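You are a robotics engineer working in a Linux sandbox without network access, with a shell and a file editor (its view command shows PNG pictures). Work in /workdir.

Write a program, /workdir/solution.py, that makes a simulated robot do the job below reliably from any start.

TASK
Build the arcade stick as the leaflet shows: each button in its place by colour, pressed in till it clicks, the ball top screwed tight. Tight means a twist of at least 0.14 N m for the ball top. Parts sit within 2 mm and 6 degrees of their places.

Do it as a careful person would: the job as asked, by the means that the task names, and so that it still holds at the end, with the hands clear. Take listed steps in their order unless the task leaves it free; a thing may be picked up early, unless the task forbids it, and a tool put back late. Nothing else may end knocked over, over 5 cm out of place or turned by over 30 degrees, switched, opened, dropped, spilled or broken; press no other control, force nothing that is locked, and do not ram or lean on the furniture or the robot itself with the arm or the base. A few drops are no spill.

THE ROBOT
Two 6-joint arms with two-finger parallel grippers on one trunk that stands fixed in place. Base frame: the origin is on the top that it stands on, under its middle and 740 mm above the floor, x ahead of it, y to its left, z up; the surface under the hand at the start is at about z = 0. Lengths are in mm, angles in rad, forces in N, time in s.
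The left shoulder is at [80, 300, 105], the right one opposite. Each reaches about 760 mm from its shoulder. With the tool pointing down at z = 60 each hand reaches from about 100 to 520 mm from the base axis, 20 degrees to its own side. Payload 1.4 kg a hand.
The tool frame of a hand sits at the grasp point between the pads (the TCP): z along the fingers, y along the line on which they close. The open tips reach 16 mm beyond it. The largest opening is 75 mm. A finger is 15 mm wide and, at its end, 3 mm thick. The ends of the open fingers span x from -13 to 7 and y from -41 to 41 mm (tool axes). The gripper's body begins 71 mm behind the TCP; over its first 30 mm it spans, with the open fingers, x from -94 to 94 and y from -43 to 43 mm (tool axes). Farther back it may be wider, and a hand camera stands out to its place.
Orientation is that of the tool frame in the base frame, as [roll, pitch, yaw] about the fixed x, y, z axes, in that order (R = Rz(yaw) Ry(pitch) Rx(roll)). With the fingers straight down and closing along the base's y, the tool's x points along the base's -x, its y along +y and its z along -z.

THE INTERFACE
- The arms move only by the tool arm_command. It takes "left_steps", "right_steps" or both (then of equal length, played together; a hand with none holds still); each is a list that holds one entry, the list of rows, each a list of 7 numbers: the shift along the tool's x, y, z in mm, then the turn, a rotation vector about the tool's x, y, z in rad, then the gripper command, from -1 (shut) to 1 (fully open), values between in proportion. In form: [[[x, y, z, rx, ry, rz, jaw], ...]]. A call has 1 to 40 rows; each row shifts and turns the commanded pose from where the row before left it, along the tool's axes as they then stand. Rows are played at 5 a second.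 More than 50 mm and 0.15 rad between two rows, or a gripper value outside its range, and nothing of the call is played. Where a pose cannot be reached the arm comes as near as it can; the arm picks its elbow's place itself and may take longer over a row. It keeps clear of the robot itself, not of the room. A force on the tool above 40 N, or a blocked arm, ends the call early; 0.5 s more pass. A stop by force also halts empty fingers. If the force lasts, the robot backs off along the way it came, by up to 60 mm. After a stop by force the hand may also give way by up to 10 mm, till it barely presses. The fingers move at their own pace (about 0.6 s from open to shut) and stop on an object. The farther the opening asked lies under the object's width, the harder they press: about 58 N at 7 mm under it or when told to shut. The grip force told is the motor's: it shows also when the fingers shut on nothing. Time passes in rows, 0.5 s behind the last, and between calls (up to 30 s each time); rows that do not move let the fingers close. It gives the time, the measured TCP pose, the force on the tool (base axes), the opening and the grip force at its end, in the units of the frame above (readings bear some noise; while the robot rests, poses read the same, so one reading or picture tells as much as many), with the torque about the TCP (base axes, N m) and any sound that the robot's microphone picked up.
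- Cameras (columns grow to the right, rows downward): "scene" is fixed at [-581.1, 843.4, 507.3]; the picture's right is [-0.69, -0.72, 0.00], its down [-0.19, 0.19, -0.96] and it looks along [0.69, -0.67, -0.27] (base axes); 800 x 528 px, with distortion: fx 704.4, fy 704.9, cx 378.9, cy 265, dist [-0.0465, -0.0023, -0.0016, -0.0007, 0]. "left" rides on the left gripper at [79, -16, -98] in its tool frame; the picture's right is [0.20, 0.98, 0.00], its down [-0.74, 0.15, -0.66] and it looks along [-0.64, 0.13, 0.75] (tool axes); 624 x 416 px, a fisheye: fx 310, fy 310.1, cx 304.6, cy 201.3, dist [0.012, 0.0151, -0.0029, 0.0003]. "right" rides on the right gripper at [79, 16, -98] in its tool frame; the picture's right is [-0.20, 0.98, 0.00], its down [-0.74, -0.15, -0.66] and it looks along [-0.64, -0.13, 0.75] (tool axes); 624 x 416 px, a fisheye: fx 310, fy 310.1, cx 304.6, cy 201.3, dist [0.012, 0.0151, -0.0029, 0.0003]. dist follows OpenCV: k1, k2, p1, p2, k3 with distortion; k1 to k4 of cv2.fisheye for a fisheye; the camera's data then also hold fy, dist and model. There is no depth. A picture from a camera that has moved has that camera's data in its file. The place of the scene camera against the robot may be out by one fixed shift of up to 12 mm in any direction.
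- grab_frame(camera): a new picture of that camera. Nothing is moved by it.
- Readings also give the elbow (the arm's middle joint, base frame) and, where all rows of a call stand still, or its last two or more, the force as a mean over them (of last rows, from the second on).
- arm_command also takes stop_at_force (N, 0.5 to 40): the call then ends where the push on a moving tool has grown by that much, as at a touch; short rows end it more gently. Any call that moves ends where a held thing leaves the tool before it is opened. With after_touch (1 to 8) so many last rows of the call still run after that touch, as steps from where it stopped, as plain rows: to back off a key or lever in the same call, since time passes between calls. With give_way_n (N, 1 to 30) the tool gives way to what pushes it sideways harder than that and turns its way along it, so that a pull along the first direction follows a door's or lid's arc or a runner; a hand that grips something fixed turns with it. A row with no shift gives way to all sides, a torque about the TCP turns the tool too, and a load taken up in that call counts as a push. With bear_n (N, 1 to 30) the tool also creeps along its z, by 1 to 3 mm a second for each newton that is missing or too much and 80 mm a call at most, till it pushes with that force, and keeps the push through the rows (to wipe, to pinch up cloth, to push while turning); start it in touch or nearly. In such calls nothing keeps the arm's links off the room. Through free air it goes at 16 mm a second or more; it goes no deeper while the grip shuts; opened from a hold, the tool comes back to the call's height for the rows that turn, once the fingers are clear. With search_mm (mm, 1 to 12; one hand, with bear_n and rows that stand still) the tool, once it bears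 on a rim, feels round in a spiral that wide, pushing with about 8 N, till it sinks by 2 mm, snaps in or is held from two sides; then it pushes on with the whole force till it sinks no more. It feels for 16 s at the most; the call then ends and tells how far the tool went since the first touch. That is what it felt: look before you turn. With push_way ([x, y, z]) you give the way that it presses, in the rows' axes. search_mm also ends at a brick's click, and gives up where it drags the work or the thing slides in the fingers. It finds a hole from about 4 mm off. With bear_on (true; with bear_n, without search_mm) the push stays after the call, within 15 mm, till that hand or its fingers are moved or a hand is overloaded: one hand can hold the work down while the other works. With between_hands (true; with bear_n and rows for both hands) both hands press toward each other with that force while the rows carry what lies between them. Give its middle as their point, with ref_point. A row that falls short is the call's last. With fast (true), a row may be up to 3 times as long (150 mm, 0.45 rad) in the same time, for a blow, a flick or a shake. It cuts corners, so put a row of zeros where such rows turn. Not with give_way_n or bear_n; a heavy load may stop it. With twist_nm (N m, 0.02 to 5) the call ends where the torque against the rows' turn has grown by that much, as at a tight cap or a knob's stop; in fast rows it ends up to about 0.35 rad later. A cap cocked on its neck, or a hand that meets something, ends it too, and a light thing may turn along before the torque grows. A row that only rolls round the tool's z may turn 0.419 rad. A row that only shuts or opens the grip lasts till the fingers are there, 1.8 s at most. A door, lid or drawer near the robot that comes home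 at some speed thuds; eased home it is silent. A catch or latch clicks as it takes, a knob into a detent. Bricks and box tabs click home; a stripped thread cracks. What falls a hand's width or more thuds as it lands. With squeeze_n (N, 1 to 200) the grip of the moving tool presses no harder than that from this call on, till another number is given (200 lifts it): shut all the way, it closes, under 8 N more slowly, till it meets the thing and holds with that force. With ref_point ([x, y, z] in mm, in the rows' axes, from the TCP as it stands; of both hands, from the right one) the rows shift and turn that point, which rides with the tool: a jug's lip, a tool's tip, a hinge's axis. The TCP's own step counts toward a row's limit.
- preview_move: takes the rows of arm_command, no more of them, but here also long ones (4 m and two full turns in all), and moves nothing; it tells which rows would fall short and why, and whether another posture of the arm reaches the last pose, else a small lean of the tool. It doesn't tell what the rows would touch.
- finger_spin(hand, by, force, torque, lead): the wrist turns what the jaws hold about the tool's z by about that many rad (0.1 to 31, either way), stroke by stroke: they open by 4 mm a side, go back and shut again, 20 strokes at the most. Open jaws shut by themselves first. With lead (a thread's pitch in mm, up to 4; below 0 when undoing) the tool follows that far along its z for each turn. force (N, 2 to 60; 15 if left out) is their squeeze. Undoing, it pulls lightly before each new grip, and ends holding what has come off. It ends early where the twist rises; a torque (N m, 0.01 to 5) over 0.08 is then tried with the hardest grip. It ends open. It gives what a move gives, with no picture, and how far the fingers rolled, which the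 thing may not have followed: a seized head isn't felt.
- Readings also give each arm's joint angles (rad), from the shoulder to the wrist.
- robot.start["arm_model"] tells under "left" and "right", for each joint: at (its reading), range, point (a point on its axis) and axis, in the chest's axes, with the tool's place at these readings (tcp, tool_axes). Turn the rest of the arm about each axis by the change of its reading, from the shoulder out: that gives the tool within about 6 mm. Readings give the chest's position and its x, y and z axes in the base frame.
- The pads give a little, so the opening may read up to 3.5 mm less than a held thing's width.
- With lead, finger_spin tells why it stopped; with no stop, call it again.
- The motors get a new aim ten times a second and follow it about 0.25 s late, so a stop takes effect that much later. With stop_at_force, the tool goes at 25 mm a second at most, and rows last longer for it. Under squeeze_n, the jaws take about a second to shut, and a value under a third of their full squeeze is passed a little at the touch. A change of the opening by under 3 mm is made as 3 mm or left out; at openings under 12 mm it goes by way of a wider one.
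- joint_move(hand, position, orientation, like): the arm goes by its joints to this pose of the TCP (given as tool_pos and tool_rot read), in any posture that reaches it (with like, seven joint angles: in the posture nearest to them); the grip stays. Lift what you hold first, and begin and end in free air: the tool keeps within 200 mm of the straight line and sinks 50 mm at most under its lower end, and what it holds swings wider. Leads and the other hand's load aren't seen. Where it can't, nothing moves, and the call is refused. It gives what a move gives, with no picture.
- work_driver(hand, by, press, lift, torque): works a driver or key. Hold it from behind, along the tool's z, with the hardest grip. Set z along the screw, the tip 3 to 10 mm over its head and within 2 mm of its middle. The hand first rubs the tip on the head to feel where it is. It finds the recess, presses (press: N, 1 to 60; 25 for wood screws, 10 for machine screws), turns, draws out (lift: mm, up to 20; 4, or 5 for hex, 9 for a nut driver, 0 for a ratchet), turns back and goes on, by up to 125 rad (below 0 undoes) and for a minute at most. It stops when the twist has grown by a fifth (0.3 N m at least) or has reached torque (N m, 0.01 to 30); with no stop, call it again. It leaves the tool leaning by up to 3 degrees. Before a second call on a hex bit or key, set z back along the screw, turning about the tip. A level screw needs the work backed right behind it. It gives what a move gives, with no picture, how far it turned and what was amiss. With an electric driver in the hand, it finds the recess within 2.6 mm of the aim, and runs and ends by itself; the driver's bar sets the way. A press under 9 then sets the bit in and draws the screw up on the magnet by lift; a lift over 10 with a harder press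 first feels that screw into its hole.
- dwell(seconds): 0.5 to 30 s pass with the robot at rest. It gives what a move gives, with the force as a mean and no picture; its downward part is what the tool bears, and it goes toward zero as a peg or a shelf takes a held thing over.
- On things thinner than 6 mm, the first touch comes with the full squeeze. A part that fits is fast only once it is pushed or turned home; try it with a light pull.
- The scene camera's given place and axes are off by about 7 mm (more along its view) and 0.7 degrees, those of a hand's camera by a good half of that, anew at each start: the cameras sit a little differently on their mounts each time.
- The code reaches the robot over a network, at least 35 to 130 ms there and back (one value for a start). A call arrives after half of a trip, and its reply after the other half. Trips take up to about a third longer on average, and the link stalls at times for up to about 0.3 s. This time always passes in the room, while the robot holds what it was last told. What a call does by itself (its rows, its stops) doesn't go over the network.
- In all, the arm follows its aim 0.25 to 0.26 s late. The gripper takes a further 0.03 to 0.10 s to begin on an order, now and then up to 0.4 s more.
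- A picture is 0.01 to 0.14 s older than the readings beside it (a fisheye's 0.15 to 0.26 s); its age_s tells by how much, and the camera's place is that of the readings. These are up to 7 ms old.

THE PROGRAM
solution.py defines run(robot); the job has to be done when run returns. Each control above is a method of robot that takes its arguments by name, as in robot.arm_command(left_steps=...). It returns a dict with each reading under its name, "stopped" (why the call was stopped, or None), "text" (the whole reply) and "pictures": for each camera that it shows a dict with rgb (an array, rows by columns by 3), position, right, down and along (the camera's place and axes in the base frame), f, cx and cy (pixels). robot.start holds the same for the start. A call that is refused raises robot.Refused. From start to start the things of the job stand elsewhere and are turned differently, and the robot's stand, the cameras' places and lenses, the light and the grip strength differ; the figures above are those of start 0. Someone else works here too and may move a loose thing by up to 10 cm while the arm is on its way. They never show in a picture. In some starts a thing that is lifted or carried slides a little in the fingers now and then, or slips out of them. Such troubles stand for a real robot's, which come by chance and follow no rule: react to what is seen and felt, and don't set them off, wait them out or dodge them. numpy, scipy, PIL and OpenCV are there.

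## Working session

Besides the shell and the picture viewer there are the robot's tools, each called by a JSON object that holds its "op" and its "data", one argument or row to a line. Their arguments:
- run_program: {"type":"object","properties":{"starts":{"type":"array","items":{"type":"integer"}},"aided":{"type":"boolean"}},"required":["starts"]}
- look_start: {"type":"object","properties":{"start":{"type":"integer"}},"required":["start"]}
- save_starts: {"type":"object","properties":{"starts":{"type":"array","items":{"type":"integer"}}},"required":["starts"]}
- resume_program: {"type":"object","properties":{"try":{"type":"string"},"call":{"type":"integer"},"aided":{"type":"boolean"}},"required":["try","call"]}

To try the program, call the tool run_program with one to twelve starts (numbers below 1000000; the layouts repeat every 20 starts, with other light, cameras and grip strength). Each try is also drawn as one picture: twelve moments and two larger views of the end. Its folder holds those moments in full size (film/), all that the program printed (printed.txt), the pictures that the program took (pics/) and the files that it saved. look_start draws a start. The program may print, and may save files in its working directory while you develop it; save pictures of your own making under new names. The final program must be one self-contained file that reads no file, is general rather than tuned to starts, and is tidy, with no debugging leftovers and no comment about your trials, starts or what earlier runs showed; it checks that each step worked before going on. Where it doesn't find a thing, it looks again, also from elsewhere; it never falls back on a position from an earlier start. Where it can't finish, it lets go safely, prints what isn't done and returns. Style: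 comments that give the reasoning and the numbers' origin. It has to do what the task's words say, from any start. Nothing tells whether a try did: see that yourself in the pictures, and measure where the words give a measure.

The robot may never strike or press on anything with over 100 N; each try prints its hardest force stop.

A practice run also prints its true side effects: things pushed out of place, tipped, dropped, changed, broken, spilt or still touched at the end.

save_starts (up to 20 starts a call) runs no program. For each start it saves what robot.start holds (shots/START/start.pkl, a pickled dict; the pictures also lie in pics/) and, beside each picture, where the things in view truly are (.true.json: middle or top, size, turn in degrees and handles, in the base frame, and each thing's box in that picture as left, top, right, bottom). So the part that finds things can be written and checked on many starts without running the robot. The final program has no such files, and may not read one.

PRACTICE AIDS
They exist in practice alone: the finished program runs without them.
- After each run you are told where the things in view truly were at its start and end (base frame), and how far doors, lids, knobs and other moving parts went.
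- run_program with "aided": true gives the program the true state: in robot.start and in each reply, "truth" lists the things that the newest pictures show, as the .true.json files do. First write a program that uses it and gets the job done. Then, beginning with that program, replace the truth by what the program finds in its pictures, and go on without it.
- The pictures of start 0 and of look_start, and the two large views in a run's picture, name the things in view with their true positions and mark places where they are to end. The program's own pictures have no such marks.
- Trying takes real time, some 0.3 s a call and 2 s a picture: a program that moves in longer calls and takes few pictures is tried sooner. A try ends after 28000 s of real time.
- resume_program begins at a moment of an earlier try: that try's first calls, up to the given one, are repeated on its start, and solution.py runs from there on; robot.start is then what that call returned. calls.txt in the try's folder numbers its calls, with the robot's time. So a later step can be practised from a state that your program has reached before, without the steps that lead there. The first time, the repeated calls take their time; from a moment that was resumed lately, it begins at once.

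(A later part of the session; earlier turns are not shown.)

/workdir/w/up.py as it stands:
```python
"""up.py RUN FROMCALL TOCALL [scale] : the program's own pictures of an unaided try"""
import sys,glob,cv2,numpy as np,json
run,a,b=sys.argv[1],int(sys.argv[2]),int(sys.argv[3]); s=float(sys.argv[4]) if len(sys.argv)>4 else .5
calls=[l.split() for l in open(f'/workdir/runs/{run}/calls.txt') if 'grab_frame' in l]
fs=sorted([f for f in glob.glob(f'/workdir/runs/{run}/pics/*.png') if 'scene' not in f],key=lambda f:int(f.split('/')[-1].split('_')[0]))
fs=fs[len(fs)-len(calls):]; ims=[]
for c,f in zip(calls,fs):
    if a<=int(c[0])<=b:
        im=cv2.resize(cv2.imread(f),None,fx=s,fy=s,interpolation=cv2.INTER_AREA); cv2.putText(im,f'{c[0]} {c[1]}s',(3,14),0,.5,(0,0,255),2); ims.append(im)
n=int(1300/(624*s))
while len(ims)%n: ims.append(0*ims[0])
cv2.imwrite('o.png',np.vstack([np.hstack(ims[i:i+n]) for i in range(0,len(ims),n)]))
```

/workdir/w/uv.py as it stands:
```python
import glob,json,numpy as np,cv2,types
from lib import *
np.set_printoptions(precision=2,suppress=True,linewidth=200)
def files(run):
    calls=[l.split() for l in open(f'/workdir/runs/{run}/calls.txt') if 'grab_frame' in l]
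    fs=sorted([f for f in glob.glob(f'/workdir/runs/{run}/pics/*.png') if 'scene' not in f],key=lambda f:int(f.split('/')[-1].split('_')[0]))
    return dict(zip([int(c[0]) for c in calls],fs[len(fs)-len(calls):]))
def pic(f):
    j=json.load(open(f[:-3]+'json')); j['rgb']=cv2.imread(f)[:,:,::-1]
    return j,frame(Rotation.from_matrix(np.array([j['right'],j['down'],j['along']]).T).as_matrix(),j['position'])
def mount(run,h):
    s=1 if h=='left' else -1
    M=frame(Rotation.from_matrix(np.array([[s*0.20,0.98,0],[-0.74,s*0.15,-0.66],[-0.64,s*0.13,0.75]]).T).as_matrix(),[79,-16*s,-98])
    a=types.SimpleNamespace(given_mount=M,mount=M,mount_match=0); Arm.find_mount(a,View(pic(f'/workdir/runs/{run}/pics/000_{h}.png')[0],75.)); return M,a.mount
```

View /workdir/runs/049_start356077/pics/743_right.png

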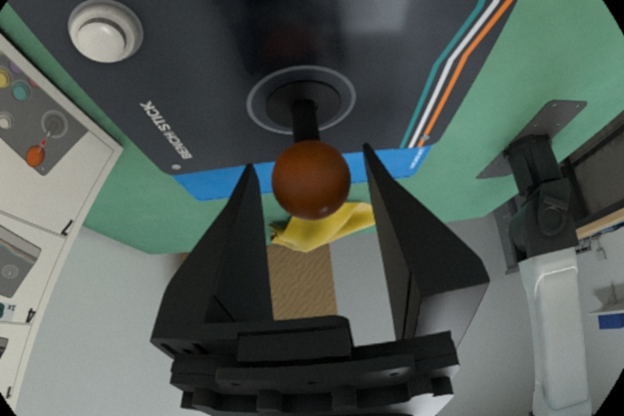

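```bash
cd /workdir; cat src/80_job.py
```

```text
# --------------------------------------------------------------------------------------------------
# The job
# --------------------------------------------------------------------------------------------------
# A step's seat is where the part's foot first meets the case, in case axes.
Step = namedtuple("Step", "kind seat hole")
# As the leaflet lists them: the small buttons, the far row and the near row from the left, then the stick.
COLOURS = [WHITE, WHITE, TEAL, YELLOW, RED, PURPLE, RED, PURPLE, YELLOW, TEAL]
STEPS = ([Step(kind, HOLES[hole], hole) for hole, kind in enumerate(COLOURS)]
         + [Step(kind, SHAFT + SHAFT_HEIGHT * UP, None) for kind in (SHAFT_SLEEVE, DUST_WASHER, BALL_TOP)])

SURVEY = np.array([-1.3, -1.0, -0.7, -0.4, -0.1, 0.25])  # turns of the arm; each view overlaps the next by half
# Looks at the panel that vary every joint: x and y (to the arm's own side) in case axes, turn and pitch.
CALIBRATION = ((30, 190, -1.3, 0.4), (-60, 60, -1.5, 0.3), (-20, 60, -0.6, 0.2), (-90, 170, -0.3, 0.3),
               (-60, 0, 0, 0.3), (-20, -60, 0.6, 0.45), (-150, 40, 1.0, 0.4), (-60, 60, 1.5, -0.1))
CAP_HEIGHT = 9.0                    # over the panel, of a button that has dropped into its hole
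BALL_LOOSE, BALL_HOME = 49.0, 43.0  # height of the ball's middle over the panel at the thread's two ends
TIGHT = 0.4                         # N m read: twice the 0.14 asked for, and 0.12 for the wrist's friction
TRIES = 20                          # for a step; turning an upside-down part over takes three to five
SEARCHES = 4                        # in vain, before a part is given up for lost


class Job:
    """The leaflet's steps, each done by the hand that is best placed for it."""

    def __init__(self, robot):
        self.robot, self.bench = robot, Bench()
        self.case = self.bench.case
        self.hands = [Hand(robot, name, self.bench) for name in ("left", "right")]
        self.hand = self.hands[0]  # the one at work

    @property
    def snaps(self):
        return sum(hand.snaps for hand in self.hands)

    def use(self, hand):
        """Go on with this hand; only one is over the work at a time."""
        if hand is not self.hand:
            self.hand.park()
        self.hand = hand
        return hand

    # ---- getting to know the arms and the bench

    def prepare(self):
        """Find the cameras' mounts, the case and the arms' errors, and map the bench."""
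        views, sightings, casts = [], [], {hand: [hand.cast] for hand in self.hands}

        def learn(hand, view):
            known = sum(sighting[0] is hand for sighting in sightings)
            fit = known and self.case.follow(view, self.case.pose, 0.03) or known < 4 and self.case.search(view)
            if fit:
                seen = inv(fit.case) @ view.tool
                axes = np.kron(np.eye(2), seen[:3, :3])
                sightings.append((hand, hand.aim, seen, axes.T @ inv(fit.knowledge + 1e-4 * np.eye(6)) @ axes))
                casts[hand].append(colour_cast(view, fit.case))
                self.case.pose = fit.case if self.case.pose is None else self.case.pose
                calibrate(self.hands, self.case, sightings)

        for hand in self.hands:
            hand.find_mount(hand.look())
            for turn in (-0.6, -0.2, PARKING_TURN):
                if hand.mount_match < 0.85:  # against a plain ground, nine tenths of the outline are found
                    hand.play(hand.spaced(hand.route(hand.folded(turn * hand.side))))
                    hand.find_mount(hand.look())
            hand.park()
        for hand in self.hands:
            for view in self.use(hand).survey(SURVEY):
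                views.append((hand, hand.aim, view))
                learn(hand, view)
            if self.case.pose is None:
                raise Trouble("the case is not to be seen")
            for x, y, turn, pitch in CALIBRATION:
                place = self.case.pose[:3, 3] + [x, y * hand.side, 0]
                heading = np.arctan2(*(place - hand.base)[1::-1]) + turn * hand.side
                hand.settle(hand.true_tool(hand.lifted(frame(rot(heading * UP) @ rot(-pitch * Y) @ DOWNWARD, place))))
                learn(hand, hand.look())
            hand.cast = np.median(casts[hand], 0)
        views = [view.balance(hand.cast).place(hand.true_tool(motors), hand.mount) for hand, motors, view in views]
        self.bench.map_out(views)
        for view in views:
            self.bench.notice(view)

    def candidates(self, kind):
        """The loose parts of a kind, each measured; those that a close look does not bear out are dropped."""
        for part in [part for part in self.bench.parts if part.kind is kind and part.match is None]:
            excused = part.proved < CLOSE and self.bench.poorly_seen(part, part.eye)
            if not self.bench.measure(part) and norm(part.place - part.eye) < CLOSE and not excused:
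                self.bench.parts.remove(part)
        return [part for part in self.bench.parts if part.kind is kind]

    def search(self, kind):
        """Look over the table for a part: with each arm, and again from between the first places."""
        for turns, nod in ((SURVEY, 0), (SURVEY - 0.15, 0.2), (SURVEY, -0.15)):
            for hand in sorted(self.hands, key=lambda hand: hand is not self.hand):
                for view in self.use(hand).survey(turns, nod):
                    self.bench.notice(view, kind)
                if any(part.sure for part in self.candidates(kind)):
                    return

    # ---- fetching

    def choose(self, step, loyalty):
        """The best plan for taking one of the step's parts."""
        options = []
        for part in self.candidates(step.kind):
            plans = [hand.plan(part, step.seat, loyalty) for hand in self.hands]
            if min(plan.cost for plan in plans) > 20:
                plans += [hand.plan_pinch(part, loyalty) for hand in self.hands]
            options += [plan for plan in plans if plan.cost < np.inf]
        if not options:
            raise Missing("none is to be seen where a hand can take it")
        return min(options, key=lambda plan: plan.cost + plan.part.handicap)

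    def fetch(self, step):
        """Take up a part for the step. Returns whether it is held so that it can go straight to its seat."""
        kind, view = step.kind, None
        for attempt in range(10):
            if attempt < 3 and not self.candidates(kind):
                self.search(kind)
            plan = self.choose(step, 0.6 * max(attempt - 1, 1))
            hand, part, hover = self.use(plan.hand), plan.part, withdrawn(plan.tool, HOVER)
            hand.failed.append(plan.tool)  # till it has proved itself
            # The open jaws leave 7 mm a side, so the hand is right once a fresh look would move it by 3 mm or so.
            if part.view is view and hand.alike(hover, hand.tool, 2.5 + attempt / 3, 0.15 + attempt / 50):
                break
            hand.jaw, vantage = plan.opening, hover
            if part.proved > CLOSE and self.bench.poorly_seen(part, hand.eyes(hover)):  # first a better look
                cost, above = hand.poising(part.place + 60 * UP, plan.opening, part)
                vantage = above if cost < np.inf else hover
            hand.travel(vantage)
            view = hand.look()
            part.view, part.doubt, part.match = view, np.inf, None
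            self.bench.notice(view)
            if any(norm(other.place - part.place) < 25 for other in self.candidates(kind)):
                hand.failed.pop()
        else:
            raise Trouble("it is never where it was last seen")
        hand.come_down(plan.tool)
        part.view = hand.look()
        if plan.axis is not None:
            part.pose = frame(tilt_to(plan.axis), part.place)
        self.bench.measure(part, known=True)
        self.bench.parts.remove(part)
        if part.match < 0.45 and kind.coloured and self.bench.hidden(part, part.eye) < 0.5:
            hand.slide(hover)
            raise Trouble("it is not between the fingers")
        if plan.axis is None:
            hand.pinch(part)
        else:
            hand.pick_up(kind, inv(part.view.tool) @ part.pose)
        hand.failed.pop()
        return plan.direct

    def set_down(self, step):
        """Put the held part on a free place, as upright as can be and handy for the arm nearest its seat."""
        hand, shape = self.hand, self.hand.kind.shape
        nearest = min(self.hands, key=lambda other: norm(other.base - apply(self.case.pose, step.seat)))
        spots, skip = self.bench.spots, None
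        if hand.kind is DUST_WASHER:  # lying flat it would be hard to take again
            spots, skip = self.bench.rack[None], self.bench.rack
        # 310 mm from an arm's foot is the middle of its reach.
        space = np.minimum(self.bench.clearance(spots), self.bench.headroom(spots + 55 * UP))
        awkward = sum(weight * ((norm((spots - other.base)[:, :2], axis=1) - 310) / 100) ** 2
                      for weight, other in ((1, nearest), (0.3, hand))) + np.maximum(50 - space, 0) / 3
        awkward += np.maximum(150 - spots[:, 0], 0) / 8  # the robot keeps its arms well off its trunk
        best, options = np.argsort(awkward)[:30], []
        # Near its ways to rest. A button rights itself from 0.5 rad, and the ball rolls back onto its flat.
        tilts = np.array([0.2, 1.4, 1.8, 2.05] + {BALL: [0.8, 2.4], SLEEVE: [], WASHER: []}.get(shape, [0.38]))
        for tilt in (0, *tilts, *-tilts, np.pi):
            for lean in TURNS @ frame(rot(tilt * Y)):
                poses = np.array([shifted(lean, spot + shape.foot_depth(lean[:3, 2]) * UP) for spot in spots[best]])
                tools = above_floor(poses @ inv(hand.held), hand.opening, spots[best, 2] + 1)
                costs = hand.rate(tools, hand.opening + SPARE_OPENING, skip, HOVER) + awkward[best] + 6 * abs(tilt)
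                k = costs.argmin()
                if costs[k] < np.inf:  # a lying part can be stood up only from its top end
                    part = Part(hand.kind, poses[k, :3, 3], spots[best[k], 2], None, 0)
                    part.pose[:3, :3] = lean[:3, :3] @ rot((round(2 * tilt / np.pi) * np.pi / 2 - tilt) * Y)
                    onward = min(other.plan(part, step.seat, 0).cost for other in self.hands)
                    options.append((costs[k] + min(onward, 30), tools[k]))
        if not options:
            raise Trouble("there is no place to set it down")
        _, tool = min(options, key=lambda option: option[0])
        hand.failed.append(tool)
        hand.travel(withdrawn(tool, HOVER))
        hand.slide(tool, 6)
        hand.failed.pop()
        if shape is BALL:
            self.bench.ball_axis = (tool @ hand.held)[:3, 2]
        hand.release(SPARE_OPENING)
        hand.slide(withdrawn(tool, HOVER))
        self.bench.notice(hand.look())

    # ---- fitting

    def insert(self, step):
        """Put the held part into its hole or onto the shaft, and let go of it there."""
        hand, kind = self.hand, step.kind
        cost, tool = hand.placing(kind, hand.held, step.seat)
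        if cost == np.inf:
            raise Trouble("held as it is, it cannot be brought to its place")
        hand.travel(shifted(tool, 11 * UP))
        if kind is BALL_TOP:
            hand.offer(step.seat - 0.8 * UP, hand.lower_onto_thread, 1.5)  # the bore cuts that much off its foot
            hand.release(12)
            return
        if kind is DUST_WASHER:
            hand.work_over(step.seat, SLEEVE.height)
        elif kind is SHAFT_SLEEVE:  # swayed past the step where the thread ends
            hand.offer(step.seat, lambda gap: hand.lower([gap + 6, 8], 2.5), 1.8)
        else:  # 6 mm down, a button is past its lead-in or else felt to stand on the rim
            hand.offer(step.seat, lambda gap: hand.lower([gap + 6, 6]), 2.2)
        hand.release(7)
        hand.slide(shifted(hand.tool, 18 * UP))

    def in_place(self, step):
        """Whether the step's part is in its hole or down on the shaft; one look may miss it in the hand's shadow."""
        return any(self.seen_in_place(step) for _ in range(2))

    def seen_in_place(self, step):
        hand = self.over(step.seat + 25 * UP, 50)
        view = hand.look()
        case = hand.find_case(view)
        if step.kind is BALL_TOP:
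            seen = self.ball_height(view, case) is not None
        elif step.hole is not None:
            seen = cap_seen(view, step.kind, case @ frame(place=step.seat + CAP_HEIGHT * UP + step.kind.shape.foot))
        else:
            pose = inv(view.tool) @ case @ frame(place=SHAFT + 0.4 * UP - step.kind.shape.foot)
            seen = outline_fit(view, step.kind, pose, [0.5] * 3, (3, 2, 2)).found > 40  # of some 70 in sight
        if not seen:
            hand.failed.append(hand.tool)  # so that the next look is from elsewhere
        if not seen and step.hole is not None:
            self.case.filled.discard(step.hole)
            self.bench.check_hole(view, step.kind, step.hole)
        return seen

    def over(self, spot, opening):
        """Bring the fingertips of the hand that is best placed for it to a spot in case axes."""
        options = [(*hand.poising(apply(self.case.pose @ hand.case_error, spot), opening), hand) for hand in self.hands]
        cost, tool, hand = min(options, key=lambda option: option[0] + 0.3 * (option[2] is not self.hand))
        if cost == np.inf:
            raise Trouble("no hand can get over its place")
        self.use(hand).jaw = opening
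        hand.travel(tool)
        return hand

    def press(self, step):
        """Press a button with the shut fingertips, a little farther at a time, till it is heard to snap home."""
        spot = step.seat + (CAP_HEIGHT + 8) * UP
        hand = self.over(spot, 0)
        miss = apply(hand.find_case(hand.look()), spot) - apply(hand.tool, TIP)
        if norm(miss[:2]) > 2:
            hand.settle(shifted(hand.tool, miss))
            miss = np.zeros(3)
        top, snaps, idle = shifted(hand.tool, miss), hand.snaps, hand.push
        for depth in range(16, 44, 4):  # the arm is a spring of 1 to 2.5 N a mm; a button takes 6 to 24 N
            hand.slide(shifted(top, -depth * UP), 4)
            if hand.snaps > snaps or hand.push - idle > 28:
                break
        hand.slide(top)

    def ball_height(self, view, case):
        """The height over the panel at which the ball's middle is seen on the shaft, or None."""
        pose = inv(view.tool) @ case @ frame(place=SHAFT + (BALL_LOOSE + BALL_HOME) / 2 * UP)
        starts = [np.r_[shift * UP, 0, 0, 0] for shift in (-4, -2, 2, 4)]
        fit = outline_fit(view, BALL_TOP, pose, [1, 1, 5], (5, 4, 3, 2, 2), starts=starts)
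        middle = (inv(case) @ view.pose @ fit.pose)[:3, 3] - SHAFT
        sight = unit(middle + SHAFT - apply(inv(case), view.pose[:3, 3]))
        if fit.share < 0.4 or norm(middle[:2]) > 3:
            return None
        return middle[2] - sight[2] * (middle[:2] @ sight[:2]) / (sight[:2] @ sight[:2])

    def screw(self, step):
        """Screw the ball down stroke by stroke till it is both felt and seen to be home, and tighten it."""
        reach = frame(place=BALL.overlap * UP - TIP)
        options = [(*hand.placing(BALL_TOP, inv(pitch @ reach), step.seat), hand)
                   for hand in self.hands for pitch in PITCHES[PITCHES[:, 2, 2] < -0.8]]
        _, tool, hand = min(options, key=lambda option: option[0])
        self.use(hand).jaw = 2 * BALL.radius + SPARE_OPENING
        hand.travel(shifted(tool, 15 * UP))
        grasp, arc, seated = frame(tool[:3, :3]) @ reach, None, False
        for _ in range(12):  # the thread takes six turns: 21 to 36 strokes, as the wrist's range allows
            view = hand.look()
            case = hand.find_case(view)
            height = self.ball_height(view, case)
            if height is None:
                raise Trouble("the ball has left the shaft")
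            if arc is None:
                middle = frame(place=apply(case, SHAFT + (BALL_LOOSE + BALL_HOME) / 2 * UP))
                arc = [middle @ frame(rot(turn * UP)) @ grasp for turn in np.linspace(0.9, -0.9, 16)]
                arc = np.array([hand.motors_for(tool) for tool in arc if hand.room(tool) > 0.02])
                hand.settle(middle @ grasp)
            if seated and height < BALL_HOME + 1.5 and hand.tighten(arc, TIGHT):
                return
            seated = any(hand.run_down(arc) for _ in range(6))
        raise Trouble("the ball does not get tight")

    def recover(self, step, trouble):
        """After a trouble: put down what is still held, and look for a part that has fallen or blocks the hole."""
        hand, held = self.hand, self.hand.loaded
        self.bench.upset.add(step.kind)
        if held:
            self.set_down(step)
        if not held or step.hole is not None:
            hand.kind = hand.held = None
            for view in hand.survey(SURVEY):
                self.bench.notice(view, step.kind)
        if step.kind is BALL_TOP and isinstance(trouble, Misfit):
            self.bench.ball_axis = -UP  # taking it to be upside down has it turned over, which shows its bore

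    def do(self, step):
        """Fetch, fit and check the step's part; after a trouble, first see whether it is in its place already."""
        offered, trouble, searches, snaps = False, None, 0, self.snaps
        for _ in range(TRIES):
            try:
                if trouble:
                    self.recover(step, trouble)
                wedged, trouble = isinstance(trouble, Wedged), None
                if wedged or not (offered and self.in_place(step)):
                    offered = self.fetch(step)
                    if not offered:
                        self.set_down(step)
                        continue
                    self.insert(step)
                    if step.kind is not BALL_TOP and not self.in_place(step):
                        raise Trouble("it is not seen in its place")
                if step.hole is not None:
                    self.case.filled.add(step.hole)
                    self.press(step)
                    if self.snaps == snaps:  # it may also have snapped while it was put in
                        raise Trouble("no click was heard")
                elif step.kind is BALL_TOP:
                    self.screw(step)
                return
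            except (Trouble, self.robot.Refused) as caught:
                trouble, searches = caught, searches + isinstance(caught, Missing)
                if searches == SEARCHES:
                    raise
                print(f"{step.kind.name}: {trouble}; trying again")
        raise Trouble("too many tries")

    def finish(self, step):
        """Put down what is still held, and take the hands away from the work."""
        for _ in range(3):  # each time at another place
            with suppress(Trouble, self.robot.Refused):
                if self.hand.loaded:
                    self.set_down(step)
        with suppress(Trouble, self.robot.Refused):
            self.hand.park()


def run(robot):
    """Do the leaflet's steps in their order, and tell what is left if one of them cannot be done."""
    job, done = Job(robot), 0
    try:
        job.prepare()
        for done, step in enumerate(STEPS):
            job.do(step)
        print("The arcade stick is built.")
    except Exception as trouble:  # whatever it is, the hands have to let go and get clear
        print(f"Stopped: {trouble}. Not done: {', '.join(step.kind.name for step in STEPS[done:])}.")
    job.finish(STEPS[done])
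```

```bash
cd /workdir/w; python3 up.py 049_start356077 395 530 0.3; cat ../src/70_hand.py
```

```text
# --------------------------------------------------------------------------------------------------
# A hand at the bench: choosing its poses, moving clear of things, and steering what it holds by sight
# --------------------------------------------------------------------------------------------------
HOVER = 32.0           # over a grasp: the fingertips are then well above the tallest part
TRAVEL_HEIGHT = 145.0  # of the TCP: a button hanging 33 mm under it passes over the shaft
PARKING_TURN = 0.3     # outward; farther, and the right wrist comes near the wall
TOUCH = 5.0            # N; a part that slides in freely raises the force read by 3 N at most
SPARE_OPENING = 15.0   # the jaws open this much wider than the part that they are to take
TIP = np.array([-2.5, 0.0, 15.5])  # the middle of the fingertips in tool axes
TIP_CORNERS = np.array([[x, y, z] for x, z in ((-10, 13.3), (5.1, 16.3)) for y in (-1, 1)])

TURNS = np.array([frame(rot(heading * UP)) for heading in np.radians(np.arange(0, 360, 15))])
PITCHES = np.array([frame(rot(pitch * Y) @ DOWNWARD) for pitch in np.arange(-3.1, 3.15, 0.1)])
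# Every way to hold a turned part, in its axes: the jaws close across its axis, at any turn and pitch.
HOLDS = (TURNS[:, None] @ PITCHES).reshape(-1, 4, 4)

# The washer's way past the sleeve's top: mm toward its low side, mm up, and how far it is swung back to level.
# The sideways moves are longer than its play, since the wrist gives way by about 4 mm for each newton.
WASHER_WAY = ((1.2, 4.5, 0), (4, 3.5, 0), (4, 0, 0), (-5, 0, 0), (-5, -2, 0.4), (-2, -7, 0.4), (0, -9, 0.4))

# A grasp is `direct` if the part can go straight to its seat in it; a mere pinch has no `axis` for the part.
Plan = namedtuple("Plan", "cost hand part axis tool opening direct")


def carried(tools, points):
    """Where points given in tool axes are, at each of many tool poses."""
    return points @ np.swapaxes(tools[:, :3, :3], 1, 2) + tools[:, None, :3, 3]


def above_floor(tools, opening, height):
    """The tool poses, each raised as far as it takes for its fingertips to stay at this height or above."""
    lowest = carried(tools, TIP_CORNERS * [1, opening / 2, 1])[..., 2].min(1)
    tools = tools.copy()
    tools[:, 2, 3] += np.maximum(height - lowest, 0)
    return tools


def withdrawn(tool, length):
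    """The pose from which the fingers come down on this one without moving across their pads."""
    return shifted(tool, length * unit(UP - tool[2, 1] * tool[:3, 1]))


def gripped(pose):
    """A part's pose in tool axes once the jaws have centred and squared it; its y is the tool's."""
    axis = unit(pose[:3, 2] * [1, 0, 1])
    return frame(np.c_[np.cross(Y, axis), Y, axis], pose[:3, 3] * [1, 0, 1])


class Hand(Arm):
    """An arm that knows the bench and the part in its fingers."""

    def __init__(self, robot, name, bench):
        super().__init__(robot, name)
        self.bench = bench
        self.kind = None              # of the part in the fingers
        self.taken = self.held = None  # its pose in tool axes when it was gripped, and when it was last seen
        self.case_error = np.eye(4)   # how the case lay off its known pose when this hand last saw it
        self.failed = []              # poses that came to nothing
        self.parked = False

    # ---- choosing poses

    def clearance(self, tools, opening, skip=None):
        """How near the hand and its load come to anything, at each tool pose."""
        # Points on the fingers' edges (see FINGER), on the gripper's body round the roll axis, and on the camera.
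        edges = (([6, 3.5, 15.5], [6, 8, -12], 4), ([6, 12, -23], [6, 27, -59], 4),
                 ([-10, 3.5, 15.5], [-67, 10, -53], 8), ([-12, 8, -12], [-30, 18, -56], 4))
        finger = np.vstack([np.linspace(*edge) for edge in edges]) + opening / 2 * Y
        barrel = [52 * circle(10) - back * UP for back in (25, 50, 75, 100)]
        face = [share * (circle(int(20 * share)) * [60, 48, 0] - 10 * X) for share in (0.4, 0.6, 0.8, 1)]
        body = np.vstack(face + barrel) + [-44, 0, -71]
        camera = self.mount[:3, 3] + 22 * DIRECTIONS[::20]
        load = apply(self.held, self.kind.shape.rings(6)[[0, -1]]) if self.kind else []
        points = np.vstack([finger, finger * [1, -1, 1], body, camera, *load])
        placed = carried(tools, points)
        # The fingertips and the load are meant to come close to what is under them.
        grace = 12.0 * (norm(points[:, [0, 2]] - TIP[[0, 2]], axis=1) < 30)[:, None] * UP
        hand = np.minimum(self.bench.clearance(placed, skip), self.bench.headroom(placed + grace)).min(1)
        # The sideways wrist joint's motor does not roll with the hand; it stands out by 95 mm along its axis.
        motor = 60 * level(np.pi + self.solve(tools)[:, 5]) - WRIST_TO_TCP
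        return np.minimum(hand, self.bench.clearance(carried(tools, motor[:, None]))[:, 0] - 40)

    def rate(self, tools, opening, skip, rise, least_clear=1.5):
        """A cost for working at each tool pose and up to `rise` above it; infinite where it cannot be done."""
        room = np.minimum(self.room(tools), self.room(frame(place=rise * UP) @ tools))
        # A plan made with empty fingers keeps a reserve, for the part is never held quite as planned.
        least_room, least_clear = (0.0, -1) if self.kind else (0.05, least_clear)
        clear, reached = np.full(len(tools), -np.inf), room > least_room
        if reached.any():
            clear[reached] = self.clearance(tools[reached], opening, skip)
        # The wrist is soft: the fingers give way sideways under a push unless they are right below it.
        slant = norm((tools[:, :3, :3] @ unit(WRIST_TO_TCP))[:, :2], axis=1)
        # Beyond 12 mm from things and 0.2 rad from a joint's limit, the arm's errors no longer matter.
        cost = 4 * np.maximum(1 - clear / 12, 0) ** 2 + np.maximum(1 - room / 0.2, 0) ** 2 + 3 * slant ** 2
        cost += 0.1 * self.solve(tools)[:, 5] ** 2
        for pose in self.failed:
            cost += 3 * self.alike(tools, pose, 25, 0.45)
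        return np.where(clear > least_clear, cost, np.inf)

    @staticmethod
    def alike(tools, pose, distance, angle):
        return ((norm(tools[..., :3, 3] - pose[:3, 3], axis=-1) < distance)
                & (np.sum(tools[..., :3, :3] * pose[:3, :3], (-2, -1)) > 1 + 2 * np.cos(angle)))

    def eyes(self, tools):
        return (tools @ self.mount)[..., :3, 3]

    def poising(self, place, opening, part=None):
        """The cost and the tool pose for holding the fingertips at a place, with a good view of the part if any."""
        tools = frame(place=place) @ HOLDS[HOLDS[:, 2, 2] < -0.7] @ frame(place=-TIP)
        cost = self.rate(tools, opening, place, 8) + 0.1 * ~self.alike(tools, self.tool, 60, 0.15)
        if part:
            cost += 3 * self.bench.poorly_seen(part, self.eyes(tools)) + 6 * self.bench.hidden(part, self.eyes(tools))
        return cost.min(), tools[cost.argmin()]

    def placing(self, kind, held, seat):
        """The cost and the tool pose for offering a part, held so, to its seat on the case."""
        foot = apply(self.bench.case.pose @ self.case_error, seat)
        tools = frame(place=foot) @ TURNS @ kind.offered @ inv(held)
        cost = self.rate(tools, 2 * kind.shape.radius + 8, foot, 12)
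        rise = unit(apply(tools[0], self.mount[:3, 3]) - foot)[2]
        cost += (1 - rise) ** 2 if rise > 0.3 else np.inf  # the camera has to look down on the panel
        cost += 4 * max(tools[0, 2, 2] + 0.45, 0)  # fingers that lie nearly level give way under a push
        if kind is DUST_WASHER:  # it ends level, half way down the shaft
            cost += self.rate(frame(place=foot - 20 * UP) @ TURNS @ inv(held), 2 * WASHER.radius + 8, foot, 28)
        if kind is BALL_TOP:  # it has to be turned there, by 30 degrees either way at least
            cost = np.mean([np.roll(cost, k) for k in range(-2, 3)], 0)
        return cost.min(), tools[cost.argmin()]

    def plan(self, part, seat, loyalty):
        """The best way to take a part: so that it can go straight to its seat, or else just to move it.

        A grasp other than the one that the hand stands over has to be better by `loyalty`.
        """
        shape, axis = part.kind.shape, part.pose[:3, 2]
        opening, lying = 2 * shape.radius + SPARE_OPENING, part.lying
        # For a low part the tips feel for the ground, whose height the arm knows to 2 mm only.
        ground = self.bench.floor(part.place)
        lowest = ground + np.clip(part.floor + shape.foot_depth(axis) - ground - 8, -2.5, 2.5)
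        rolled = shape is BALL and axis[2] < 0.99  # it has to settle on its flat before its axis can be trusted
        best, placings = Plan(np.inf, self, part, axis, None, opening, False), {}
        for axis in (axis, -axis) if shape is SLEEVE and lying else (axis,):  # the sleeve's ends are alike
            pose = frame(tilt_to(axis) @ rot(lying * np.arctan2(axis[1], axis[0]) * UP), part.place)
            # The jaws square a lying button or sleeve that they meet a little askew.
            grips = [frame(rot(skew * UP) @ pose[:3, :3], apply(pose, shape.grip * UP))
                     for skew in ((0, 0.25, -0.25) if lying and shape is not BALL else (0,))]
            tools = np.vstack([grip @ HOLDS @ frame(place=shape.overlap * UP - TIP) for grip in grips])
            tools = tools[(tools[:, 2, 2] < -0.55) & (np.abs(tools[:, 2, 1]) < (0.1 if lying else 0.4))]
            tools = above_floor(tools, opening, lowest)
            costs = self.rate(tools, opening, part.place, HOVER)
            costs += 5 * tools[:, 2, 1] ** 2 + 40 * (tools[:, :3, 1] @ axis) ** 2
            costs += 3 * self.bench.hidden(part, self.eyes(tools) + HOVER / 2 * UP)
            costs += loyalty * ~self.alike(tools, self.tool, 60, 0.09 * max(loyalty, 1) ** 0.5)
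            for k in np.argsort(costs):
                if costs[k] >= best.cost:
                    break
                held = gripped(inv(tools[k]) @ pose)
                pitch = round(np.arctan2(held[0, 2], held[2, 2]), 2)
                if pitch not in placings:
                    placings[pitch] = np.inf if rolled else 1.5 * self.placing(part.kind, held, seat)[0]
                # Setting it down to take it anew is a detour, the longer the less upright it gets on the way.
                # To be tipped onto its side, an upside-down part has to be taken at a good slant.
                detour = 7 + 2 * held[2, 2] + (not lying) * 3 + 8 * max(held[2, 2] - 0.7, 0)
                cost = costs[k] + min(placings[pitch], detour)
                if cost < best.cost:
                    best = Plan(cost, self, part, axis, tools[k], opening, placings[pitch] < detour)
        return best

    def plan_pinch(self, part, loyalty):
        """The last resort for a part that has rolled against something: any grasp that just gets round it."""
        shape = part.kind.shape
        axis = UP if shape is BALL else part.pose[:3, 2]
        opening = max(2 * shape.radius, shape.height * norm(axis[:2])) + 9
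        middle = frame(rot(np.arctan2(axis[1], axis[0]) * UP), part.place)
        holds = middle @ HOLDS[HOLDS[:, 2, 2] < -0.6]
        tools = np.vstack([holds @ frame(rot(roll * X)) @ frame(place=[aside, 0, 5] - TIP)
                           for roll in (-0.25, 0, 0.25) for aside in (-4, 4)])
        along = np.abs(tools[:, :3, 1] @ axis)
        tools = above_floor(tools[(along < 0.3) | (along > 0.95)], opening, part.floor - 2.5 * (shape is WASHER))
        costs = self.rate(tools, opening, part.place, HOVER, -2) + 5 * tools[:, 2, 1] ** 2
        costs += loyalty * ~self.alike(tools, self.tool, 60, 0.09 * max(loyalty, 1) ** 0.5)
        return Plan(20 + costs.min(), self, part, None, tools[costs.argmin()], opening, False)

    # ---- moving

    def lifted(self, tool):
        """The posture over a pose at travelling height, leaning outward as far as the wrist's range demands."""
        across, place = level(self.solve(tool)[0] + np.pi / 2), np.r_[tool[:2, 3], max(tool[2, 3], TRAVEL_HEIGHT)]
        leaning = [frame(rot(-lean * across) @ tool[:3, :3], place) for lean in np.arange(0, 1.2, 0.05)]
        return max(map(self.motors_for, leaning), key=lambda motors: min(self.slack(motors), 0.08))

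    @staticmethod
    def folded(turn):
        """A posture with the hand drawn in and 250 mm up, above everything but the leaflet."""
        return np.array([turn, 0.0, 1.3, 1.45, 0.0, 0.0])

    def route(self, end):
        """Postures that lead up and over to a high one: straight, or drawn in if something is in the way."""
        start = self.lifted(self.tool)
        if self.bench.table is None:  # nothing is known yet, and the hands are where they started
            return [start, self.folded(start[0]), end]
        inward = [self.folded(self.side * min(self.side * motors[0], PARKING_TURN)) for motors in (start, end)]
        # As the wrist swings from one slant to another the fingers dip, unless they are lifted on the way.
        between = map(self.true_tool, np.linspace(start, end, 6)[1:-1])
        raised, tried = [self.lifted(tool) for tool in between if tool[2, 3] < TRAVEL_HEIGHT - 5], []
        for way in (raised, [self.folded(start[0]), self.folded(end[0])], inward):
            route = [start, *way, end]
            passed = [self.true_tool(motors) for a, b in zip(route, route[1:]) for motors in np.linspace(a, b, 20)]
            clear = self.clearance(np.array(passed), max(self.jaw, self.opening))
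            if clear.min() > min(14, clear[0] - 2, clear[-1] - 2):
                return route
            tried.append((clear.min(), route))
        return max(tried, key=lambda entry: entry[0])[1]

    def travel(self, tool):
        """Go to a tool pose: up and over, unless it is about right above or below."""
        near = self.alike(frame(tool[:3, :3], np.r_[tool[:2, 3], self.tool[2, 3]]), self.tool, 12, 0.25)
        self.parked = False
        self.settle(tool, [] if near else self.route(self.lifted(tool)))

    def park(self):
        """Wait to the side, out of the other arm's way."""
        if not self.parked:
            self.play(self.spaced(self.route(self.folded(PARKING_TURN * self.side))))
            self.parked = True

    def survey(self, turns, nod=0.0):
        """Views straight down from 300 mm, as the arm swings from the middle of the table to its own side."""
        for turn in turns:
            posture = np.r_[turn * self.side, 0.08 - nod / 2, 1.35 + 1.5 * nod, 1.48, np.r_[0.35, -1.4] * self.side]
            if self.tool[2, 3] < 180:
                self.play(self.spaced(self.route(self.folded(posture[0]))))
            self.jaw, self.parked = 0, False  # shut fingers hide less
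            self.play(self.spaced([posture] * 3))
            self.take_reading()
            yield self.look()

    # ---- holding and steering

    def come_down(self, tool):
        """Lower the open fingers to a grasp in stages, so that one that lands on something does not press hard."""
        top, idle = self.tool, self.push
        for rest, most in ((14, 2 * TOUCH), (7, 2 * TOUCH), (0, 5 * TOUCH)):  # the tips may end on the ground
            self.slide(withdrawn(tool, rest), 8)
            if self.push - idle > most:
                self.slide(top)
                raise Trouble("the hand rests on something")

    def pick_up(self, kind, pose):
        """Shut the jaws on a part that lies at this pose in tool axes, and lift it."""
        low, wide = self.tool, self.jaw
        self.kind, self.held = kind, gripped(pose)
        try:
            self.set_jaw(0, kind.squeeze)
            self.check_grip()
            self.slide(shifted(low, HOVER * UP))
            self.check_grip()
        except Trouble:  # a poor hold would not last the way, so the part goes back where it lay
            if self.loaded:
                self.slide(low)
            self.release(wide - self.opening)
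            self.slide(withdrawn(low, HOVER))
            raise
        # The pads may have pushed it along the floor. That is the one way left open, since one picture tells
        # little along the line of sight, unless the part is wide and plain enough for its size to tell.
        lying = abs((self.tool @ pose)[2, 2]) < 0.7
        way = X + UP if kind in (DUST_WASHER, BALL_TOP) else UP if lying else X
        self.taken = self.held
        self.taken = self.held = self.find_held(self.look(), way, differing)

    def pinch(self, part):
        """Lift a part anyhow. It is counted as upright, and so it will be set down again just as it lies."""
        upright = frame(place=np.r_[part.place[:2], part.floor + part.kind.shape.height / 2])
        self.kind, self.held = part.kind, gripped(inv(self.tool) @ upright)
        self.set_jaw(0, 20)
        if not self.loaded:
            self.release(SPARE_OPENING)
        self.slide(shifted(self.tool, HOVER * UP))
        if not self.loaded:
            raise Trouble("the jaws are empty")

    def find_held(self, view, way, contrast=None):
        """The held part's pose in tool axes, if it has moved mainly this way (in its own axes) since it was taken."""
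        starts = [np.r_[shift * unit(way), 0, 0, 0] for shift in (-8, -4, 4, 8)]
        if self.kind is DUST_WASHER:
            starts += [np.r_[0, 0, 0, swing * Y] for swing in (-0.6, -0.3, 0.3, 0.6)]
        spread = np.maximum(3 * way, 0.25)
        return outline_fit(view, self.kind, self.taken, spread, (5, 4, 3, 2, 2), contrast, starts).held

    @property
    def loaded(self):
        return bool(self.kind) and self.opening > self.kind.shape.radius and self.reading("grasp_force") > 5

    def check_grip(self):
        """The jaws have to stand at the part's width."""
        # The pads give by up to 3.5 mm, and a button held by its body is 3 mm thinner than its flange.
        if not -5 < self.opening - 2 * self.kind.shape.radius < 2:
            raise Trouble(f"the jaws stand at {self.opening:.0f} mm")

    def release(self, spare):
        self.set_jaw(self.opening + spare)
        self.kind = self.held = None

    def find_case(self, view):
        """The case's pose as it appears to this hand here, the arm's errors included."""
        case, hidden = self.bench.case, finger_mask(view)
        if self.kind:
            hidden |= silhouette(view, apply(view.tool @ self.held, 1.15 * self.kind.shape.rings(16)))
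        fit = case.follow(view, case.pose @ self.case_error, 0.003, hidden) or case.search(view)
        if not fit:
            self.failed.append(self.tool)
            raise Trouble("the panel is not to be seen")
        error = step_between(case.pose, fit.case) * [1, 1, 1, 0, 0, 1]
        if norm(error[:2]) > 20:  # several times what a calibrated arm errs by
            case.pose = case.pose @ twist(error * [1, 1, 0, 0, 0, 1])
            raise Trouble("the case has been moved")
        self.case_error = twist(error)
        return fit.case

    def locate(self):
        """From a new picture: the case's pose, and the held part's pose in case axes."""
        self.check_grip()
        view = self.look()
        # Its weight or a touch may have slid it down or up between the pads.
        end_on = abs(unit(apply(inv(self.taken), self.mount[:3, 3]))[2]) > 0.85  # then that cannot be seen
        way = X + UP if self.kind is DUST_WASHER else X if end_on else UP
        self.held = self.find_held(view, way)
        case = self.find_case(view)
        return case, inv(case) @ view.tool @ self.held

    def foot(self):
        """Where a new picture shows the held part's foot, in case axes."""
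        return apply(self.locate()[1], self.kind.shape.foot)

    def steer(self, spot, tolerance):
        """Set the held part as it is to be offered, its foot at a spot in case axes; returns where the foot is."""
        for attempt in range(8):
            if self.push > 3 * TOUCH:
                self.failed.append(self.tool)
                raise Trouble("the hand rests on something")
            case, part = self.locate()
            foot = apply(part, self.kind.shape.foot)
            if attempt == 7 or attempt and norm((foot - spot) * [1, 1, 0.3]) < tolerance * (1 + 0.15 * attempt):
                return foot
            move = frame(tilt_to((part @ inv(self.kind.offered))[:3, 2]).T, spot) @ frame(place=-foot)
            self.settle(case @ move @ inv(case) @ self.tool)

    def lower(self, drops, sway=0.0):
        """Go down by each of these lengths in turn, as long as nothing bears the held part; tells if all went."""
        idle = self.push
        for k, drop in enumerate(drops):
            self.slide(shifted(self.tool, -drop * UP), *((0.6, sway) if k and sway else (2.5,)))
            if self.push - idle > TOUCH:
                return False
        return True

    def lower_onto_thread(self, drop):
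        """The ball's bore takes 4 mm of the shaft before the thread bears it; tells if it sank that far."""
        self.lower([drop + 4.5])
        return self.foot()[2] < SHAFT_HEIGHT - 2.5

    def offer(self, seat, enters, spacing):
        """Steer the held part over its seat and lower it by `enters`, which tells whether it went in.

        The picture tells least along the camera's line of sight. A part that stands on the rim is at a known
        height, which settles that; if it still does not go in, places `spacing` mm apart are tried round it.
        """
        along = unit((inv(self.bench.case.pose) @ self.tool)[:3, 0] * [1, 1, 0])
        around = ((0, 0), (0, 0), (1, 0), (-1, 0), (0, 1), (0, -1), (2, 0), (-2, 0))
        for attempt, (ahead, aside) in enumerate(around, 1):
            foot = self.steer(seat + 5 * UP + spacing * (ahead * along + aside * np.cross(UP, along)), spacing / 3)
            top = self.tool
            if enters(foot[2] - seat[2]):
                return
            sunk = seat[2] - self.foot()[2] - 0.5
            if sunk > 5:  # it is in, and has only rubbed on the way
                return
            sight, most = unit(self.held[:3, 3] - self.mount[:3, 3]), 5 / attempt ** 2
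            self.taken = shifted(self.held, sight * np.clip(sunk, -most, most) / (self.tool[2, :3] @ sight))
            self.slide(top)
            self.settle(top)
        raise Misfit("it does not go into its place")

    def work_over(self, seat, ledge):
        """Lower the tipped washer over the shaft's end, and past the sleeve's top at the height `ledge`.

        Its hole is only 1.5 mm wider than the sleeve, too little for the arm. So its low side is brought down
        well clear of the sleeve and then drawn against it, which centres the hole.
        """
        for height in ledge - np.array([0.3, 1.8, -1, 0.3]):
            foot = self.steer(seat + 7 * UP, 0.8)
            top, idle, washer = self.tool, self.push, self.tool @ self.held
            downhill = unit(washer[:3, 2] * [1, 1, 0])
            pivot = apply(washer, WASHER.foot - WASHER.window * X)
            for out, up, swing in WASHER_WAY:
                shift = out * downhill + (height + up - foot[2]) * UP
                self.slide(frame(rot(swing * np.cross(downhill, UP)), pivot + shift) @ shifted(top, -pivot), 3)
                if self.push - idle > TOUCH and not swing:
                    break
            if self.foot()[2] < ledge - 6:
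                return
            self.slide(shifted(self.tool, (top[2, 3] - self.tool[2, 3]) * UP), 4)
            if angle_between(self.taken[:3, 2], self.held[:3, 2]) > 0.3:
                raise Trouble("it has swung round in the fingers")
            self.settle(top)
        raise Misfit("it does not pass the sleeve")

    def wind_back(self, arc, squeeze):
        """Swing the open jaws back to the first of an arc's postures, and grip."""
        self.play(self.spaced(arc[np.argmin(norm(arc - self.aim, axis=1))::-1], 45))
        self.take_reading()  # the hand creeps off by up to a millimetre with each stroke
        self.play([arc[0]])
        self.set_jaw(0, squeeze)

    def run_down(self, arc):
        """Turn what is between the jaws through an arc; tells whether a rising twist ended that early."""
        self.wind_back(arc, 35)  # the pads then bear 0.4 N m before they slip and walk off
        stopped = self.send(arc, twist_nm=0.2)
        self.set_jaw(2 * BALL.radius + SPARE_OPENING)
        return bool(stopped)

    def tighten(self, arc, torque):
        """Turn on in small steps till the twist reads this much at rest; tells whether it came to that."""
        self.wind_back(arc, 200)
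        # Steps of 0.02 rad: against the thread's end the wrist winds up by about 0.2 N m with each.
        for motors in np.linspace(arc[:-1], arc[1:], 6, endpoint=False, axis=1).reshape(-1, 6)[1:]:
            self.play([motors])
            tight = self.reading("moment")[2] >= torque
            if tight:
                break
        self.set_jaw(2 * BALL.radius + SPARE_OPENING)
        return tight
```

View /workdir/w/o.png

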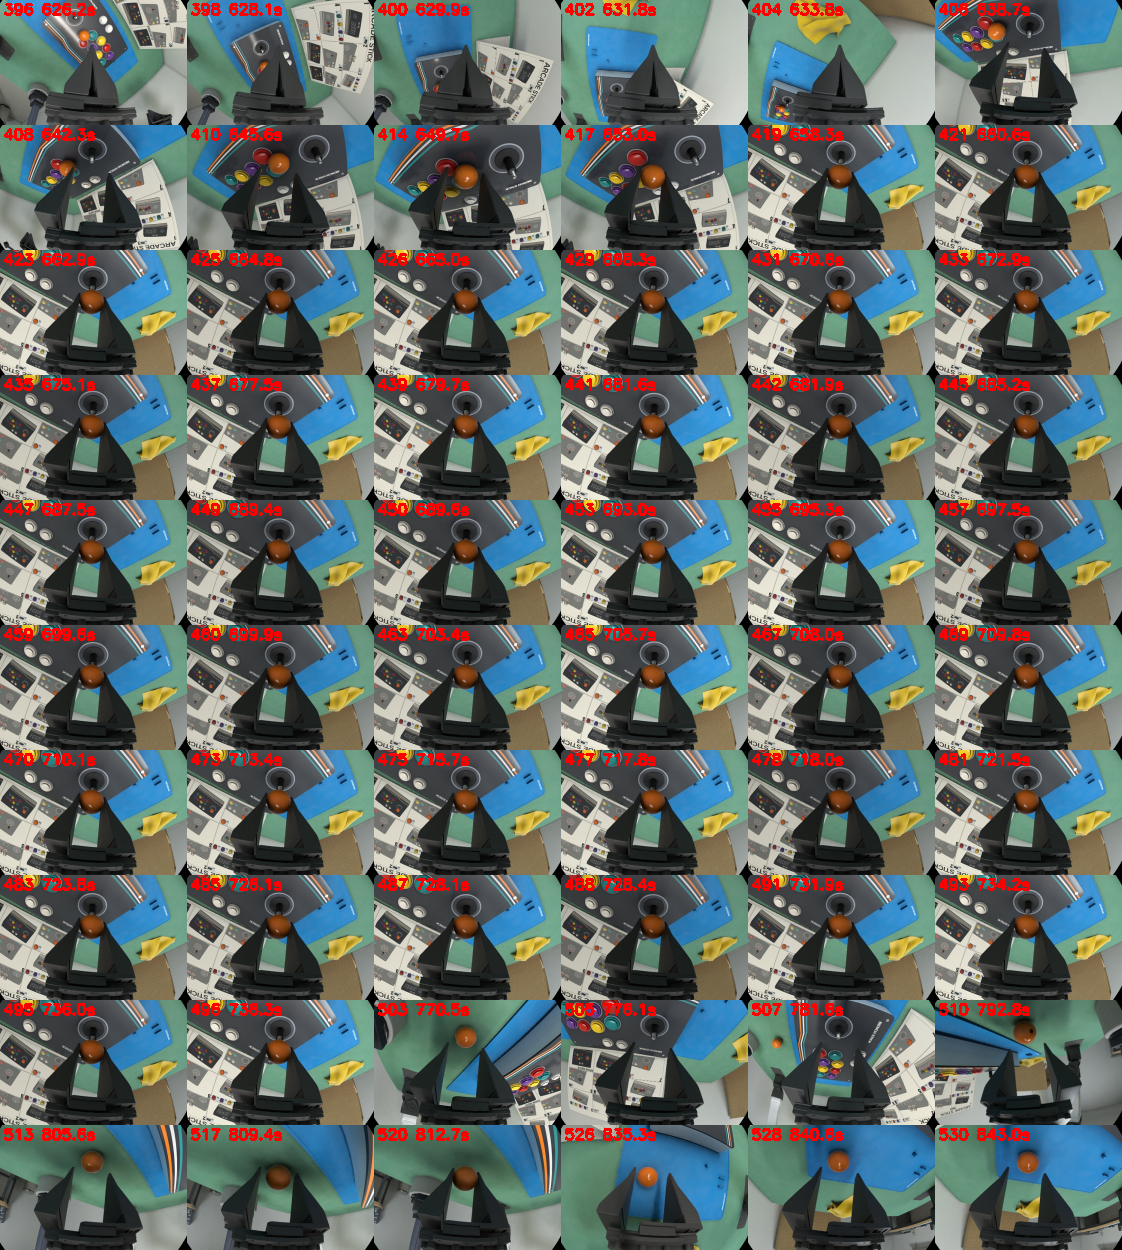

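```bash
cd /workdir/w; sed -n '345,397p' ../runs/049_start356077/calls.txt | tr '\n' ';'; python3 up.py 049_start356077 355 394 0.4
```

```text
345 543.5 s arm_command;346 543.6 s grab_frame;347 548.1 s arm_command;348 548.2 s grab_frame;349 550.5 s arm_command;350 550.6 s grab_frame;351 552.9 s arm_command;352 553.0 s grab_frame;353 555.2 s arm_command;354 555.4 s grab_frame;355 557.6 s arm_command;356 557.7 s grab_frame;357 559.8 s arm_command;358 560.8 s arm_command;359 562.0 s arm_command;360 564.2 s arm_command;361 572.9 s arm_command;362 574.5 s arm_command;363 575.7 s arm_command;364 576.8 s arm_command;365 576.9 s grab_frame;366 578.1 s arm_command;367 579.3 s arm_command;368 581.7 s arm_command;369 581.8 s grab_frame;370 584.8 s arm_command;371 589.4 s arm_command;372 589.5 s grab_frame;373 591.3 s arm_command;374 592.3 s arm_command;375 593.3 s arm_command;376 593.5 s grab_frame;377 594.6 s arm_command;378 596.2 s arm_command;379 596.3 s grab_frame;380 600.9 s arm_command;381 601.0 s grab_frame;382 603.2 s arm_command;383 603.3 s grab_frame;384 605.4 s arm_command;385 605.6 s grab_frame;386 607.3 s arm_command;387 607.5 s grab_frame;388 608.6 s arm_command;389 613.6 s arm_command;390 617.7 s arm_command;391 617.8 s grab_frame;392 620.4 s arm_command;393 624.2 s arm_command;394 624.4 s grab_frame;395 626.1 s arm_command;396 626.2 s grab_frame;397 627.9 s arm_command;
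```

View /workdir/w/o.png

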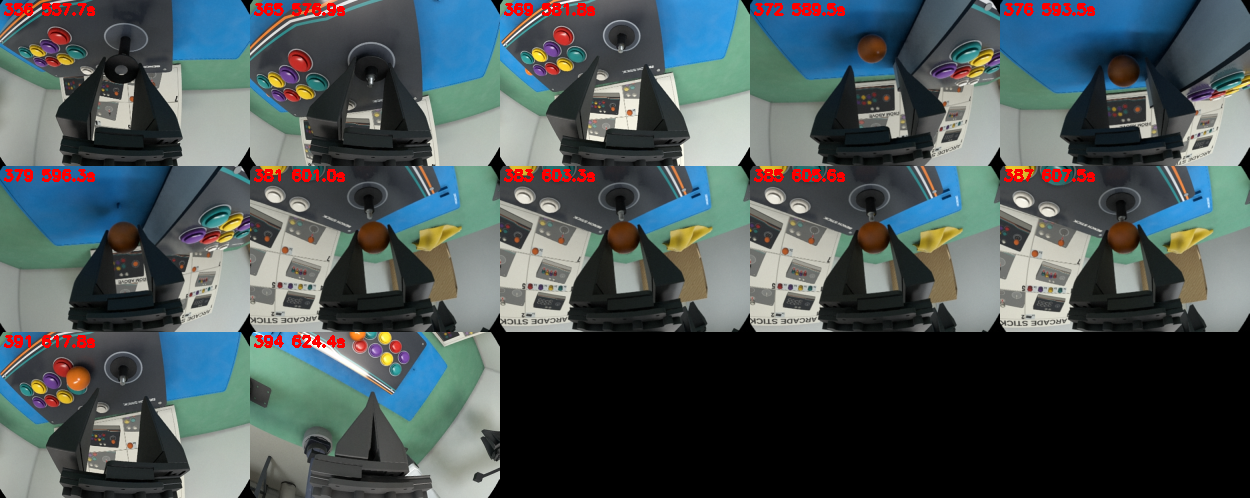

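```bash
cd /workdir/w; cat uz.py; grep -n grab ../runs/049_start356077/calls.txt | tail -16 | tr '\n' ';'; python3 uz.py 049_start356077 230 30 390 240 2.0 376 379 381 383 385 387 565 567 569 571
```

```text
"""uz.py RUN x0 y0 x1 y1 zoom calls..."""
import sys
from uv import *
d=files(sys.argv[1]); x0,y0,x1,y1=map(int,sys.argv[2:6]); z=float(sys.argv[6]); ims=[]
for c in map(int,sys.argv[7:]):
    im=cv2.imread(d[c]); im=np.uint8(255*(im/255.)**0.7)[y0:y1,x0:x1]; im=cv2.resize(im,None,fx=z,fy=z,interpolation=cv2.INTER_CUBIC); cv2.putText(im,str(c),(3,14),0,.5,(0,0,255),2); ims.append(im)
n=min(len(ims),int(1300/ims[0].shape[1]))
while len(ims)%n: ims.append(0*ims[0])
cv2.imwrite('o2.png',np.vstack([np.hstack(ims[i:i+n]) for i in range(0,len(ims),n)]))
543:543 885.5 s grab_frame;546:546 898.1 s grab_frame;550:550 902.3 s grab_frame;553:553 905.7 s grab_frame;555:555 910.2 s grab_frame;557:557 912.4 s grab_frame;559:559 914.7 s grab_frame;561:561 917.1 s grab_frame;563:563 919.4 s grab_frame;565:565 921.6 s grab_frame;567:567 923.5 s grab_frame;570:570 927.0 s grab_frame;602:602 994.6 s grab_frame;633:633 1062.0 s grab_frame;664:664 1129.1 s grab_frame;685:685 1172.0 s grab_frame;Traceback (most recent call last):
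  File "/workdir/w/uz.py", line 6, in <module>
    im=cv2.imread(d[c]); im=np.uint8(255*(im/255.)**0.7)[y0:y1,x0:x1]; im=cv2.resize(im,None,fx=z,fy=z,interpolation=cv2.INTER_CUBIC); cv2.putText(im,str(c),(3,14),0,.5,(0,0,255),2); ims.append(im)
                  ~^^^
KeyError: 569
```

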